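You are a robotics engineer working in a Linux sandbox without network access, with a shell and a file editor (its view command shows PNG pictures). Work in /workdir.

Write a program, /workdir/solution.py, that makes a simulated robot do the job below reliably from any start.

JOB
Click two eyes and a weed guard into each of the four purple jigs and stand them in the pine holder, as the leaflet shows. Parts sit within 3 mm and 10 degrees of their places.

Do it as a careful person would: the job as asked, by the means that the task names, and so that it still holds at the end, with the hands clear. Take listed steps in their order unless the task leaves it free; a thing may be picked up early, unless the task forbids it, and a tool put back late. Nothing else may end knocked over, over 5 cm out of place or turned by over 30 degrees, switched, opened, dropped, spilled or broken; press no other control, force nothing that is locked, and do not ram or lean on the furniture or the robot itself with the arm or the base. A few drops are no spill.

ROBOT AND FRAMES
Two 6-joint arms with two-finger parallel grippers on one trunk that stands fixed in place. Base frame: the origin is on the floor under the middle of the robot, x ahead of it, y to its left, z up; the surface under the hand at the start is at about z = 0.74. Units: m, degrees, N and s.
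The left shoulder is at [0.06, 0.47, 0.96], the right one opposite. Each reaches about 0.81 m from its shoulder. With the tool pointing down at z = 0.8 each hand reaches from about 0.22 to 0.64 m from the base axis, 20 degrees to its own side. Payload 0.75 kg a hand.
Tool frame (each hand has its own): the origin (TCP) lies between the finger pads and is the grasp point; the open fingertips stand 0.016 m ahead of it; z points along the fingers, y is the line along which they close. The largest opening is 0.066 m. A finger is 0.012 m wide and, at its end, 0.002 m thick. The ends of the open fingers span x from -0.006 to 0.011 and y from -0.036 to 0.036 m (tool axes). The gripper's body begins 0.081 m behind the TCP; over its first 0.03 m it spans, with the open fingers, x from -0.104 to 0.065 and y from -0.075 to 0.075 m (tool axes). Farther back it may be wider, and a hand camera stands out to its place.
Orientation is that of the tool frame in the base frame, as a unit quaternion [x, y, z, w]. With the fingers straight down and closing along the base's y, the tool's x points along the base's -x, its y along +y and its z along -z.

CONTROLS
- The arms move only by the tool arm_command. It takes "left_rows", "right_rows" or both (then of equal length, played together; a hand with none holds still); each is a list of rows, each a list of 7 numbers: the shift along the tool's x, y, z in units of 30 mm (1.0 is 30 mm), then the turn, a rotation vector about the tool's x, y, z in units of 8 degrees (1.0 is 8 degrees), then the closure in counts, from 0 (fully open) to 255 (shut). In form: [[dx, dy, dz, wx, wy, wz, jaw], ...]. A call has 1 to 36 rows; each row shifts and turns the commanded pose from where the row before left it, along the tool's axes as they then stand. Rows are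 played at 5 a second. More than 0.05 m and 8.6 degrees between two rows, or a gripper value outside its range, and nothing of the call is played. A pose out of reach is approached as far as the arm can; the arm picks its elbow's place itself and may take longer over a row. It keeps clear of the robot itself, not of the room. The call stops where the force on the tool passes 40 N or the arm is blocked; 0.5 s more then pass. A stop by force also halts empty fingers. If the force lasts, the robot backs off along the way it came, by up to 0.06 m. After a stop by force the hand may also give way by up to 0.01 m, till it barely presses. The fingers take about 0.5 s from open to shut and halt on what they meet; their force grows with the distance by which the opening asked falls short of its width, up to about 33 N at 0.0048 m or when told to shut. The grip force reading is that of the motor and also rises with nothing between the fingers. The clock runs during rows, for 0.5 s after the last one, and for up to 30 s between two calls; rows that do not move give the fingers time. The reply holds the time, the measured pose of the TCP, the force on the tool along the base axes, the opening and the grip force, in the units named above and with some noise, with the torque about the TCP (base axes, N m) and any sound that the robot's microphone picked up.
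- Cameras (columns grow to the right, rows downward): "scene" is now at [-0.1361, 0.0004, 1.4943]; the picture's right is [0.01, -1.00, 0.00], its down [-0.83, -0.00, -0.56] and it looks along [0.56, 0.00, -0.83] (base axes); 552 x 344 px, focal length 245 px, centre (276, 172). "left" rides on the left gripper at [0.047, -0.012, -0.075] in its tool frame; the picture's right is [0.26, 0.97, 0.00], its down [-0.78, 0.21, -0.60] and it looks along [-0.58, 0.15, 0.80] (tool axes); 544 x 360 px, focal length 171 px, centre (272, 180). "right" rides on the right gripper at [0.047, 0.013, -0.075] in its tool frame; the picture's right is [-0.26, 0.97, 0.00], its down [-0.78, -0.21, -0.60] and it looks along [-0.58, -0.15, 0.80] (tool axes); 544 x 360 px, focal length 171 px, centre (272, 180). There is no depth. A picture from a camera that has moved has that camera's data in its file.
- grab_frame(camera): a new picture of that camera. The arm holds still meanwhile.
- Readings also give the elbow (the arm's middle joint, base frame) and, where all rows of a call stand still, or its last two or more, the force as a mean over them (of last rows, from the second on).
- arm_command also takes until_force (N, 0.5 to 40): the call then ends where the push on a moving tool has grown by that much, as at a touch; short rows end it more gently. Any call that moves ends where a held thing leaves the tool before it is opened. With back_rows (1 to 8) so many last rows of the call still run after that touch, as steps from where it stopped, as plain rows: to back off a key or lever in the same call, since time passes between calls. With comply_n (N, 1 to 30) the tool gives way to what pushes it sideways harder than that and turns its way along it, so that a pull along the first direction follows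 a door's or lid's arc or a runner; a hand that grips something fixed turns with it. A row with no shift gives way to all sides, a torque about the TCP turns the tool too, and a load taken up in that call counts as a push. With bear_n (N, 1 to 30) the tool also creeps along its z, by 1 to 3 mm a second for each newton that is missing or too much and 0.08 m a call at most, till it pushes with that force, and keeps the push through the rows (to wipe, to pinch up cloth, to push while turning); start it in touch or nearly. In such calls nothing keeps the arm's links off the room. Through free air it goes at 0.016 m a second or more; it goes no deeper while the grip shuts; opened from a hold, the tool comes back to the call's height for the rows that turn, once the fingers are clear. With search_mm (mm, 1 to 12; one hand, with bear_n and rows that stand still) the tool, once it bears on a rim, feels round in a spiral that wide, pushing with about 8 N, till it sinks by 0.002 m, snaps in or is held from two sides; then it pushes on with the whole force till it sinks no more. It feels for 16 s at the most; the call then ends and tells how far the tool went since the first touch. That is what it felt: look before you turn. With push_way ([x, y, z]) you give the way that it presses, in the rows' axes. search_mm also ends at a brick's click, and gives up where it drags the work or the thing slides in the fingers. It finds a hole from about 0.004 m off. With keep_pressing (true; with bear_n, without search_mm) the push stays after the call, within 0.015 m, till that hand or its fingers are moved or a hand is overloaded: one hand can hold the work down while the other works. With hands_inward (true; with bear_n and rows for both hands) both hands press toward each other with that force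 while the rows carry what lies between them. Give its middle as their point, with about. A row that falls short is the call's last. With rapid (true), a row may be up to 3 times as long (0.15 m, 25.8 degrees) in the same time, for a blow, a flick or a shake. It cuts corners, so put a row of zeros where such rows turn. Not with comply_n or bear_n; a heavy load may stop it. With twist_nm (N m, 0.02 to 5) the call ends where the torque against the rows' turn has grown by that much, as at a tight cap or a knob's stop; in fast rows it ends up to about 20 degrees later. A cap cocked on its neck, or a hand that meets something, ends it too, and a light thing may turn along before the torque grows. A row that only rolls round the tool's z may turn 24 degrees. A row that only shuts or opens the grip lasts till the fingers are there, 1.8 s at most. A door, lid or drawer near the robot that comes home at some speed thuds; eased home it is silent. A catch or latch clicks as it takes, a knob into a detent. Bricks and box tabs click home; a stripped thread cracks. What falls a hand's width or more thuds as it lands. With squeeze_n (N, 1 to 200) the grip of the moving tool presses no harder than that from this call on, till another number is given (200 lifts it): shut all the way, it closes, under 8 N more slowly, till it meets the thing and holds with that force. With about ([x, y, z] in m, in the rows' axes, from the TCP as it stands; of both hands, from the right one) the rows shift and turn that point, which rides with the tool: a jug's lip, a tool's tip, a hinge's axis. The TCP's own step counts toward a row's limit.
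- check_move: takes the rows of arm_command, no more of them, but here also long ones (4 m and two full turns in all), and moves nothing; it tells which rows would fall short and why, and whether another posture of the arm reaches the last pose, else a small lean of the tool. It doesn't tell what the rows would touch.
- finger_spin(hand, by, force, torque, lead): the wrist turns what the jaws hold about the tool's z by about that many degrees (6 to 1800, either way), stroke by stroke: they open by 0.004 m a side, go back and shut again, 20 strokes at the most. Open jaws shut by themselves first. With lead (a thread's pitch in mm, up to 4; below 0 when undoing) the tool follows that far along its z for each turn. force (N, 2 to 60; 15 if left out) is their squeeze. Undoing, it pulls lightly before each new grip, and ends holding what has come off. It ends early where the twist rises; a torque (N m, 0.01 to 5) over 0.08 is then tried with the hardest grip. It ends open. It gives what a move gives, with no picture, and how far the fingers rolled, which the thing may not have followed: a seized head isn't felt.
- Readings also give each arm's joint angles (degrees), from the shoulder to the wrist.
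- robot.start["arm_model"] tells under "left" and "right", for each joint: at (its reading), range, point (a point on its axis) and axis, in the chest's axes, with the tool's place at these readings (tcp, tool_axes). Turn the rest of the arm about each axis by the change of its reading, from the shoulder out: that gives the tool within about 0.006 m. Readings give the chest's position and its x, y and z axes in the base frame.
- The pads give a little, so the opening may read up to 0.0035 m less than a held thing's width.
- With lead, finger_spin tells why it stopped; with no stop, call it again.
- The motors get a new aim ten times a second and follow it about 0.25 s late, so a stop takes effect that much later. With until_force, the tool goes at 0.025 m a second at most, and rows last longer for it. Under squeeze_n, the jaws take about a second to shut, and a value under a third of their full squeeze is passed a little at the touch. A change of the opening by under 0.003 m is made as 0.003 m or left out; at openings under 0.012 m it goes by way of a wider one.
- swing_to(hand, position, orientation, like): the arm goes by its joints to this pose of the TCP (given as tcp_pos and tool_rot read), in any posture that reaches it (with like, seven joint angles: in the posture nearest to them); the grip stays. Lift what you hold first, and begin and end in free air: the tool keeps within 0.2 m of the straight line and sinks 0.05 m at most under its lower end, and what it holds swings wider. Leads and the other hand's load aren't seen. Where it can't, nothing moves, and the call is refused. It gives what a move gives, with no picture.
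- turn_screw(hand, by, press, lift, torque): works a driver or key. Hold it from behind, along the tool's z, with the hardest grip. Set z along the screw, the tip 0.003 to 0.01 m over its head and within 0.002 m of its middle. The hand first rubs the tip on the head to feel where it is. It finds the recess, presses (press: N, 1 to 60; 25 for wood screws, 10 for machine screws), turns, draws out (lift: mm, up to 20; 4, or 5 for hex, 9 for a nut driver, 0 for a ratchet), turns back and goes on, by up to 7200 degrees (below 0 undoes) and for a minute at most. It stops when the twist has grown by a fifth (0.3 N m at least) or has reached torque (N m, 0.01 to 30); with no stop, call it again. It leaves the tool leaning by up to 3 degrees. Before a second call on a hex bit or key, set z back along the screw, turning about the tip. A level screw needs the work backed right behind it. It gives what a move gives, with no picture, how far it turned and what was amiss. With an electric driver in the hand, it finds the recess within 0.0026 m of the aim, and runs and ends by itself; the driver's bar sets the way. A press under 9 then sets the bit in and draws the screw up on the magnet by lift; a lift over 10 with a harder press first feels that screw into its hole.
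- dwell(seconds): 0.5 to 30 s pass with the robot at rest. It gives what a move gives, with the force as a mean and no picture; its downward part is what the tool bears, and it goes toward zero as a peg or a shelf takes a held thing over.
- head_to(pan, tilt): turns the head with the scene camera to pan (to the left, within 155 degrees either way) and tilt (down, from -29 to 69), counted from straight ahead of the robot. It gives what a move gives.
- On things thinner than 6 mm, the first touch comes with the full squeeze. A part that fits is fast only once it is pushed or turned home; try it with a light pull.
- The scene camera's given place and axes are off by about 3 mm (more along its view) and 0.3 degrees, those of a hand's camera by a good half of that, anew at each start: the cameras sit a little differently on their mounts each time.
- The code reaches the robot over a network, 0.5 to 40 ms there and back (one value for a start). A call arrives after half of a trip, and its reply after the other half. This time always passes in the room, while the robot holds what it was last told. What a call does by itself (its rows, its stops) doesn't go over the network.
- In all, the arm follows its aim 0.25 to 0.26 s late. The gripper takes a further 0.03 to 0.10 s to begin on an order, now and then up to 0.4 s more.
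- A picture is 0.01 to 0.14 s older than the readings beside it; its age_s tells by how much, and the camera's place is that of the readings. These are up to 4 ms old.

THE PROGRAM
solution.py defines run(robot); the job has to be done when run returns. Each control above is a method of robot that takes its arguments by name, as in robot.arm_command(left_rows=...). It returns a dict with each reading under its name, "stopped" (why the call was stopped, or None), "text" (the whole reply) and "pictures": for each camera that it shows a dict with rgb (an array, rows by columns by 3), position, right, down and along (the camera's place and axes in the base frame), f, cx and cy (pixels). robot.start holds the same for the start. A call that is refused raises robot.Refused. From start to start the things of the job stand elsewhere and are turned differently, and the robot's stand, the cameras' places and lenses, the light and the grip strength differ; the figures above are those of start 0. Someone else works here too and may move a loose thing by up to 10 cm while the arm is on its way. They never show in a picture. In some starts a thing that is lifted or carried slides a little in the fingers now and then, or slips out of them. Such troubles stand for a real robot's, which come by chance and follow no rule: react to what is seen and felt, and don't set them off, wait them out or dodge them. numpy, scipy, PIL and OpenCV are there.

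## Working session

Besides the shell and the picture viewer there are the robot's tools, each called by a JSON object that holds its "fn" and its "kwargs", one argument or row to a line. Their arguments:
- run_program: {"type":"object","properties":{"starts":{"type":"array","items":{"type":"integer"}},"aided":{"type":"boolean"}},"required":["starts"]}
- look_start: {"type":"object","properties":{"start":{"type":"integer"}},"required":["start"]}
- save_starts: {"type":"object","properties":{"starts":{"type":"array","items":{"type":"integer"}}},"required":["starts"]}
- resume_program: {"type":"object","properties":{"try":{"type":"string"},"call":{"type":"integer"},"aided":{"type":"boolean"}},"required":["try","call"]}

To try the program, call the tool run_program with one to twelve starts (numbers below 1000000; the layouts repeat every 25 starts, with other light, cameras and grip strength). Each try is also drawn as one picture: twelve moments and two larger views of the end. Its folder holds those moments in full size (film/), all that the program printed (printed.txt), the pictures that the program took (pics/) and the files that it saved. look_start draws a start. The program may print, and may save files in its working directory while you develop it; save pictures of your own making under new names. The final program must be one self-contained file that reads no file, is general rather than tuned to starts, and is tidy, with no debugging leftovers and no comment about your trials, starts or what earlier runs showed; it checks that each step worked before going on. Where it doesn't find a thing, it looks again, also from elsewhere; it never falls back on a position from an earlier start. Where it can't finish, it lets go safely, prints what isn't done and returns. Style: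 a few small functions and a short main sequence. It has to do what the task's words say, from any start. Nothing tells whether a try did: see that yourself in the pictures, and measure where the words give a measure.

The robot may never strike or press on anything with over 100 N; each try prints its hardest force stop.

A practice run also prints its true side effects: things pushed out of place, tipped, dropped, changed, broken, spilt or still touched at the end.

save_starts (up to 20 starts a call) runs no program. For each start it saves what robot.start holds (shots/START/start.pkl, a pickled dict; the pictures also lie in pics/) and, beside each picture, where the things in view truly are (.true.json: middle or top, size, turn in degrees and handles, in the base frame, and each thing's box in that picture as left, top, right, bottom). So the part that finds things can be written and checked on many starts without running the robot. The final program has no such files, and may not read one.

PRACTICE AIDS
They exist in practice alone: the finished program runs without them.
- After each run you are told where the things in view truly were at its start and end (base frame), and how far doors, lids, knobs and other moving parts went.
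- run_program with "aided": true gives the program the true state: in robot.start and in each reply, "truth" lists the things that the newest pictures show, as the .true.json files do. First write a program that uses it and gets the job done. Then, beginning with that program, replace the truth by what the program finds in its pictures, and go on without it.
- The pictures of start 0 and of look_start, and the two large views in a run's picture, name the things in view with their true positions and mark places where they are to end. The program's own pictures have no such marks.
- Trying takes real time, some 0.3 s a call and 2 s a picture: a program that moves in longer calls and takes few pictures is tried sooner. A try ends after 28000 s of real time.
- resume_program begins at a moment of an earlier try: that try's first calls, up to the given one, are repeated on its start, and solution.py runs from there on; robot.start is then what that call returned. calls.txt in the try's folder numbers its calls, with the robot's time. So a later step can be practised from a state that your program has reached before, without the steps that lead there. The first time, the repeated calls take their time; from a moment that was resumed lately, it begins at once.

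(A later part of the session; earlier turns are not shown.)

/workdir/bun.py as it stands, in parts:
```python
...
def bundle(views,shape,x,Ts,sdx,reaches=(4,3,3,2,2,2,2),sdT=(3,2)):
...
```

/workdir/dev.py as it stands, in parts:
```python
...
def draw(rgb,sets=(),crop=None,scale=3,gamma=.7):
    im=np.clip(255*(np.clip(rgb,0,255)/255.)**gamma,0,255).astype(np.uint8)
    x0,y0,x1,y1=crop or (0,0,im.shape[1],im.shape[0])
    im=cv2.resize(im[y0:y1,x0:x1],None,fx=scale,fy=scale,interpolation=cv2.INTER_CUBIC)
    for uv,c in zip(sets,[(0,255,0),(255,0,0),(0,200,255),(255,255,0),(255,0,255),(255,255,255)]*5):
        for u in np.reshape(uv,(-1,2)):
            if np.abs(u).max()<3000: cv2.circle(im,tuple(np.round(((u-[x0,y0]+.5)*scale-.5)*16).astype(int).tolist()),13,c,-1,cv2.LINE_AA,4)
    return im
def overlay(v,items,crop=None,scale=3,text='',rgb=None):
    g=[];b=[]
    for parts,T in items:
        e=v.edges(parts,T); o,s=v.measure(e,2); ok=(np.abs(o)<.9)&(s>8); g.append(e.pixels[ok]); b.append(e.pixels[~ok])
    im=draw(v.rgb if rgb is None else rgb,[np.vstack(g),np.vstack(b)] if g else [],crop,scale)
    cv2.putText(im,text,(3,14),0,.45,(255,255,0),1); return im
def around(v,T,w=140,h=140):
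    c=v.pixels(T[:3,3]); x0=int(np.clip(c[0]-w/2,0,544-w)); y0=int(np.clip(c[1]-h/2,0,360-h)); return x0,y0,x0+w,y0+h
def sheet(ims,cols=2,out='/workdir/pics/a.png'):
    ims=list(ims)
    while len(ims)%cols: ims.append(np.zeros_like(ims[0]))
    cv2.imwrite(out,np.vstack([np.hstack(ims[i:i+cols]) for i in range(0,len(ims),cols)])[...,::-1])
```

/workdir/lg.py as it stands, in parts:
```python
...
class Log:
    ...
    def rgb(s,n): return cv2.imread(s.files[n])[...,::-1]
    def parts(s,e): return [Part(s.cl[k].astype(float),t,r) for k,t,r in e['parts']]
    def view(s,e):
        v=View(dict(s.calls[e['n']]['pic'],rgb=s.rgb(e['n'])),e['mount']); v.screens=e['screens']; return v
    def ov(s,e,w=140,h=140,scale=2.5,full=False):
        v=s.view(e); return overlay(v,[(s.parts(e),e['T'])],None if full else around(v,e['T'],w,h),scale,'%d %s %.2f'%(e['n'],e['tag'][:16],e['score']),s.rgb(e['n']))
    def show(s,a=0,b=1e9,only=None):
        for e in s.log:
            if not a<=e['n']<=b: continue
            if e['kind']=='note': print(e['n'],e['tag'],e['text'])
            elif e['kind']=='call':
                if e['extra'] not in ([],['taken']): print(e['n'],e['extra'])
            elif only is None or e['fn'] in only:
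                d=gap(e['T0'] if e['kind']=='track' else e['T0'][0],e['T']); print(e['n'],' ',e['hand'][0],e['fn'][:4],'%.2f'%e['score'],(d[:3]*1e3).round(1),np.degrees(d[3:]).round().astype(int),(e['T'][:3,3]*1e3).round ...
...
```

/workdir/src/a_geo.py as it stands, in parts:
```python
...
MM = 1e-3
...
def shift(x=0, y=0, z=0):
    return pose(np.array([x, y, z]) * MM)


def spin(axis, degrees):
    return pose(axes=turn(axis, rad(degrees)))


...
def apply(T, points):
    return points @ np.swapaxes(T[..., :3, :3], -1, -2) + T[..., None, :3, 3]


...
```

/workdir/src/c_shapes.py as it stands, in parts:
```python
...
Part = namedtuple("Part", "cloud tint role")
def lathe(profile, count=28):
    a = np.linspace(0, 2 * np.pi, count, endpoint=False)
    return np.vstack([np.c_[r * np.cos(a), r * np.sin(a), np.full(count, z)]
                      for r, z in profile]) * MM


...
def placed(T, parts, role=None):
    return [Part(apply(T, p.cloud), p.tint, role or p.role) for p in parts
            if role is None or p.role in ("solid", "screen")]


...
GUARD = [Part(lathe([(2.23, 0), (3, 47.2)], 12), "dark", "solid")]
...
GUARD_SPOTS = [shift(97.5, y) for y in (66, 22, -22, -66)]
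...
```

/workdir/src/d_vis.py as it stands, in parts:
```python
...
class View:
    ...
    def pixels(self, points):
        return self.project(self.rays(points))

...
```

```bash
cd /workdir; python - <<'E'
from lg import *
l=Log('025'); l.show(28)
E=[e for e in l.looks if e['n']>=28]
ims=[l.ov(e,150,110,2.2) for e in E if e['hand']=='right']
sheet(ims[-24:],4)
E
```

```text
29   r upda 0.93 [-0.  -0.  -0.2] [0 0 0] [13.1  0.  39.7]
32   r upda 0.90 [-0.7 -0.1  0.2] [0 0 0] [11.9 -0.2 26.3]
35   r upda 0.88 [-0.2 -0.  -0.2] [0 0 0] [13.3  0.4 24.7]
38   r upda 0.89 [ 0.1  0.  -0. ] [0 0 0] [13.5 -0.8 25.5]
40   r upda 0.89 [0.1 0.  0.1] [0 0 0] [13.1  0.7 25.6]
44   r insp 0.56 [ 0.7 -0.1 -0. ] [1 2 0] [13.8 -0.  25.6]
44 fit:right,guard begin
48   l insp 0.75 [-0.6  0.5  1.3] [ 2 -1  1] [ 1.6  0.2 10.3]
50   r insp 0.43 [ 0.2 -0.   0. ] [ 0  1 -1] [14.  -0.  25.6]
50   r find 0.82 [-10.1 -17.7  -4. ] [ 0  2 -3] [ 15.  -18.5 105.9]
52   r insp 0.47 [0.  0.3 0. ] [ 0 -1  0] [14.   0.3 25.6]
52   r upda 0.79 [ 2.8  1.  -0.2] [-1 -1  0] [47.2 -3.  70. ]
54   r insp 0.38 [-0.2 -0.4 -0. ] [0 0 0] [13.8 -0.1 25.6]
54   r upda 0.80 [-0.1 -0.3 -0.5] [0 0 0] [43.1 -4.3 71.4]
56   r insp 0.39 [-0.6  0.   0. ] [ 0 -1  0] [13.2 -0.1 25.6]
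56   r upda 0.78 [ 0.6 -0.5 -0.8] [-1  0  0] [32.7 -6.  55.9]
59   r insp 0.44 [ 0.4 -0.  -0. ] [0 1 0] [13.6 -0.1 25.6]
59   r upda 0.79 [-0.3  0.5 -0.3] [0 0 0] [29.9 -3.  55.8]
62   r insp 0.33 [ 0.3 -0.   0. ] [0 0 0] [13.9 -0.2 25.6]
62   r upda 0.82 [ 0.6 -0.6 -1. ] [0 0 0] [27.6 -4.  45. ]
65   r insp 0.38 [-0.6  0.2  0. ] [ 0 -2  0] [13.4  0.  25.6]
65   r upda 0.80 [-0.4 -0.6  0.8] [0 0 0] [26.2 -5.4 46.8]
68   r insp 0.45 [-0.3  0.2  0. ] [0 0 0] [13.   0.2 25.6]
68   r upda 0.78 [-0.1  0.5  0.4] [0 0 0] [25.2 -3.  47.4]
71   r insp 0.49 [ 1.1 -0.1 -0. ] [0 4 0] [14.1  0.1 25.6]
71   r upda 0.78 [-0.3  0.1  0.5] [0 0 0] [25.6 -1.1 49. ]
74   r insp 0.38 [-0.7 -0.2  0. ] [ 1 -3  0] [13.4 -0.1 25.6]
74   r upda 0.73 [ 0.5 -0.8 -2. ] [0 0 0] [27.5 -4.9 43.5]
77   r insp 0.50 [-0.4  0.1 -0. ] [ 0 -1  0] [13.   0.  25.6]
77   r upda 0.83 [-0.6  0.5  0.7] [0 0 0] [24.6 -3.2 47.7]
77 fit:right,guard EXC Trouble('the hand does not get to its mark')
```

View /workdir/pics/a.png

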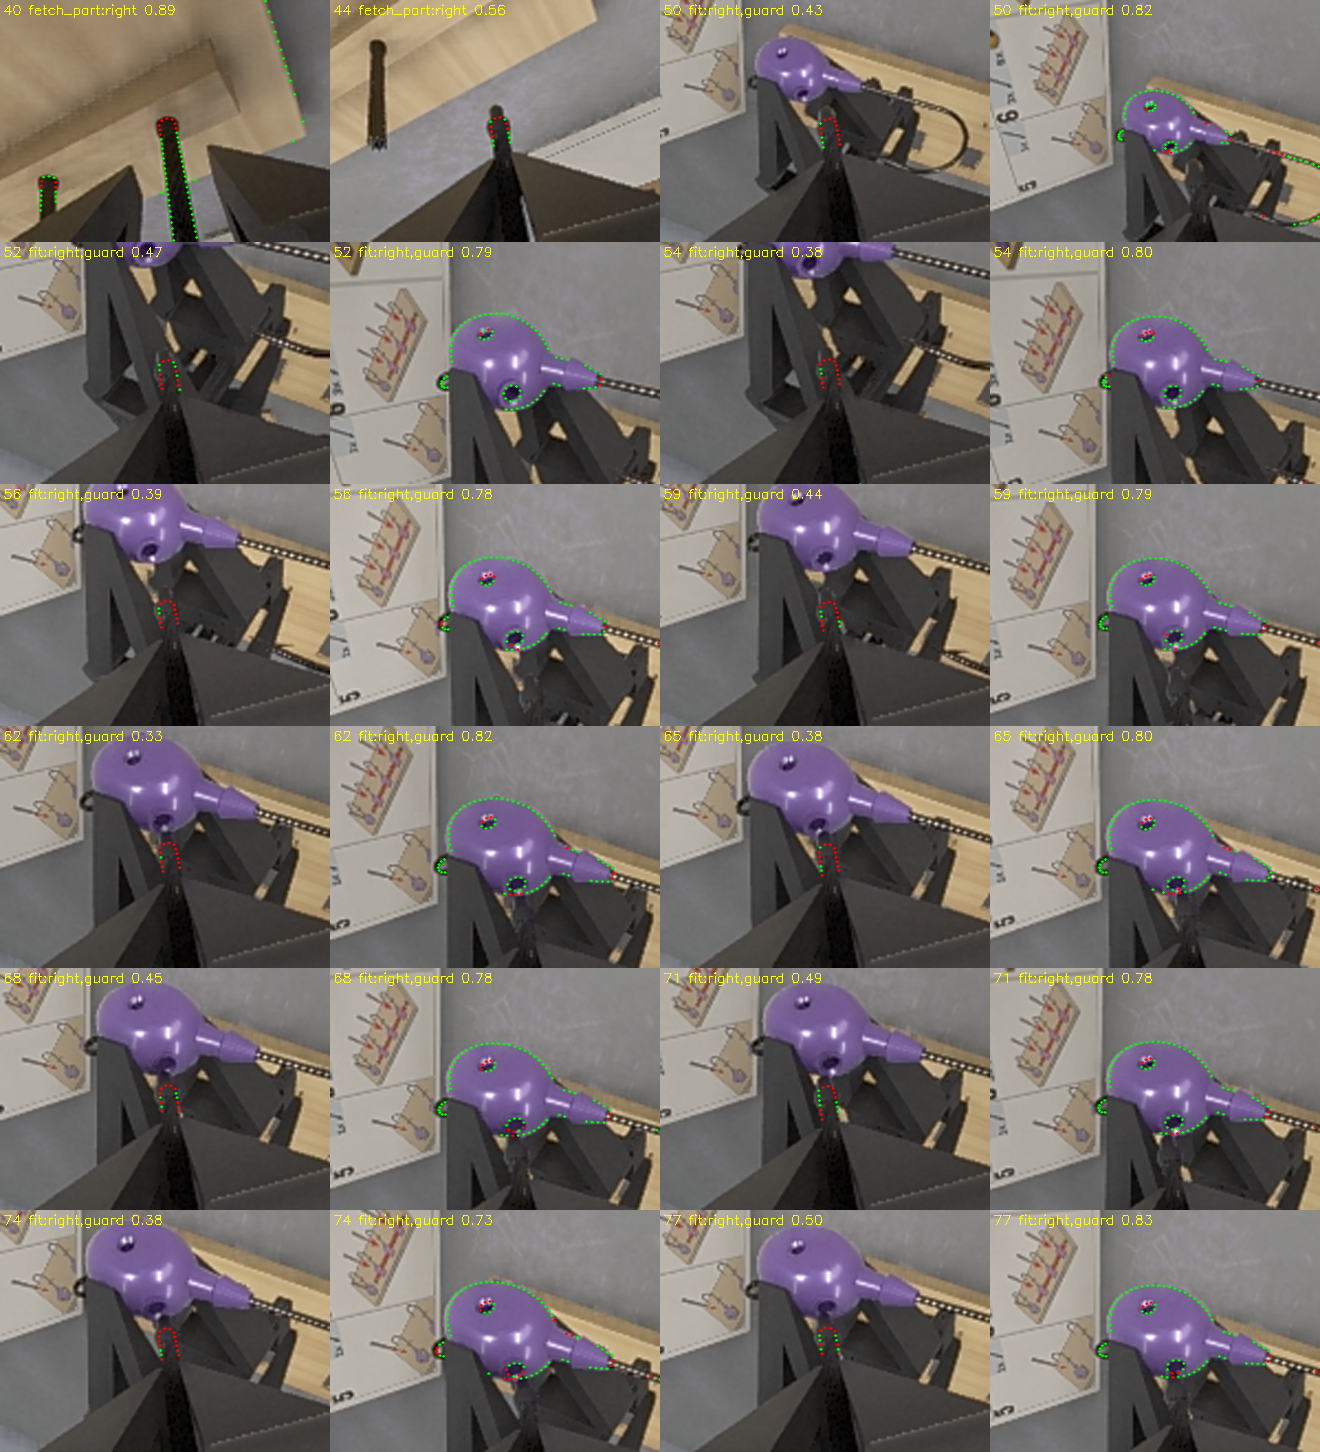

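```bash
cd /workdir; python - <<'E'
from lg import *
l=Log('025')
g=lambda n,fn:[e for e in l.looks if e['n']==n and e['fn']==fn][0]
ims=[]
for n,fn,w in ((44,'inspect',60),(50,'inspect',60),(68,'inspect',60),(40,'update',60),(29,'update',60),(62,'inspect',60)):
    e=g(n,fn); v=l.view(e); T=e['T']
    ims.append(draw(l.rgb(n),[v.pixels(apply(T,np.array([[0,0,z] for z in (-6,-3,0,3,6,9,12)])*MM))],around(v,T,w,w),7,.55))
sheet(ims,3)
for n in (41,42,43,44): print(l.calls[n]['r']['right_width'])
print([t for t in l.calls[77]['r']['truth'] if 'guard' in t['name'] or 'jig' in t['name']][:3])
E
```

```text
0.0043
0.0043
0.0043Traceback (most recent call last):
  File "<stdin>", line 9, in <module>
KeyError: 'right_width'
```

View /workdir/pics/a.png

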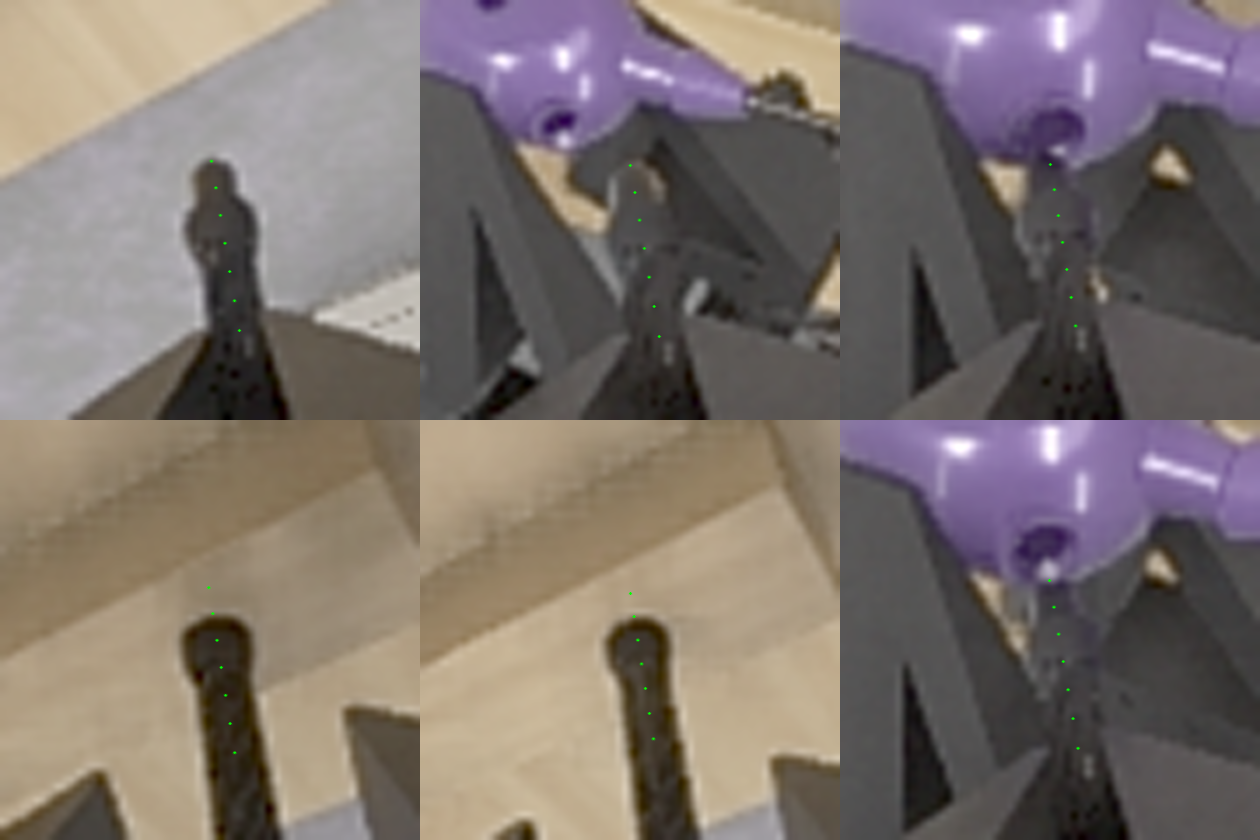

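```bash
cd /workdir; cat bun.py | head -40; python - <<'E'
from bun import *
np.set_printoptions(precision=2)
l=Log('025'); E=[e for e in l.looks if e['n'] in (26,29,32,35,38,40,44) and e['hand']=='right']
V=[l.view(e) for e in E]
def shape(x,m):
    G=[Part(lathe([(x[0],0),(x[0],x[1])],16),'dark','solid'),Part(lathe([(x[2],x[1]),(x[3],47.2)],16),'dark','solid')]
    if E[m]['fn']=='inspect': return G+[Part(lathe([(x[4],0),(x[4],-5),(x[4]-.7,-6)],16),'dark','solid')]
    out=[p for p in l.parts(E[m]) if p.tint!='dark']
    for s in GUARD_SPOTS: out+=placed(inv(GUARD_SPOTS[0]@spin(Z,YAW))@s,G)
    return out
for YAW in (150,165,180,195,210,225,135):
    a=[p for p in l.parts(E[0]) if p.tint=='dark'][1].cloud.mean(0); b=apply(inv(GUARD_SPOTS[0]@spin(Z,YAW))@GUARD_SPOTS[1],GUARD[0].cloud).mean(0)
    if norm(a-b)<1e-3: break
x,sd,Ts=bundle(V,shape,[3,3,2.1,3,1.8],[e['T'] for e in E],[1,2,1,1,1],(3,3,2,2,2,2,2,2))
print(YAW,x,sd); print(fmt(E[-1]['T0']),fmt(Ts[-1]))
sheet([overlay(v,[(shape(x,m),T)],around(v,T@shift(0,0,10),70,70),4.8,'',l.rgb(e['n'])) for m,(v,T,e) in enumerate(zip(V,Ts,E))],4)
E
```

```text
from lg import *
def bundle(views,shape,x,Ts,sdx,reaches=(4,3,3,2,2,2,2),sdT=(3,2)):
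    x=np.array(x,float); x0=x.copy(); nx=len(x); N=nx+6*len(views); T0=list(Ts); Ts=list(Ts)
    def signed(v,parts,T,e):  # distance of e.pixels' outline under altered shape, by nearest sample
        f=v.edges(parts,T); D=cdist(e.pixels,f.pixels)+1e3*(e.tints[:,None]!=f.tints[None])+5*(1-e.normals@f.normals.T); k=D.argmin(1)
        return np.where(D.min(1)<2,((f.pixels[k]-e.pixels)*(e.normals+f.normals[k])/2).sum(1),0)
    for reach in reaches:
        H=np.zeros((N,N)); g=np.zeros(N)
        for m,v in enumerate(views):
            T=Ts[m]; e=v.edges(shape(x,m),T); o,b=v.measure(e,reach); G=v.slopes(e); J=np.hstack([G,np.cross(e.points-T[:3,3],G)])
            h=np.minimum(np.array(sdx)*.15,1.)
            A=np.array([(signed(v,shape(x+d,m),T,e)-signed(v,shape(x-d,m),T,e))/(2*d.sum()) for d in np.diag(h)]).T
            J=np.hstack([A,J]); w=6*np.clip(b/6-1,0,1)/(1+(o/(.35*reach))**2)**2
            ix=np.r_[:nx,nx+6*m:nx+6*m+6]; H[np.ix_(ix,ix)]+=J.T@(J*w[:,None]); g[ix]+=J.T@(w*o)
        pw=1/np.r_[sdx,np.tile(np.repeat([sdT[0]*MM,rad(sdT[1])],3),len(views))]**2
        H+=np.diag(pw); d=solve(H,g+pw*np.concatenate([x0-x]+[gap(a,b) for a,b in zip(Ts,T0)]))
        x=x+d[:nx]; Ts=[step(T,d[nx+6*m:nx+6*m+6]) for m,T in enumerate(Ts)]
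    return x,np.sqrt(np.diag(inv(H)))[:nx],Ts
165 [3.04 2.2  2.35 3.28 1.88] [0.06 0.87 0.03 0.03 0.26]
[13.1  0.  25.6] [173.6  -0.3 -46.6] [12.9 -0.2 26.4] [-172.9   -0.7   50.1]
```

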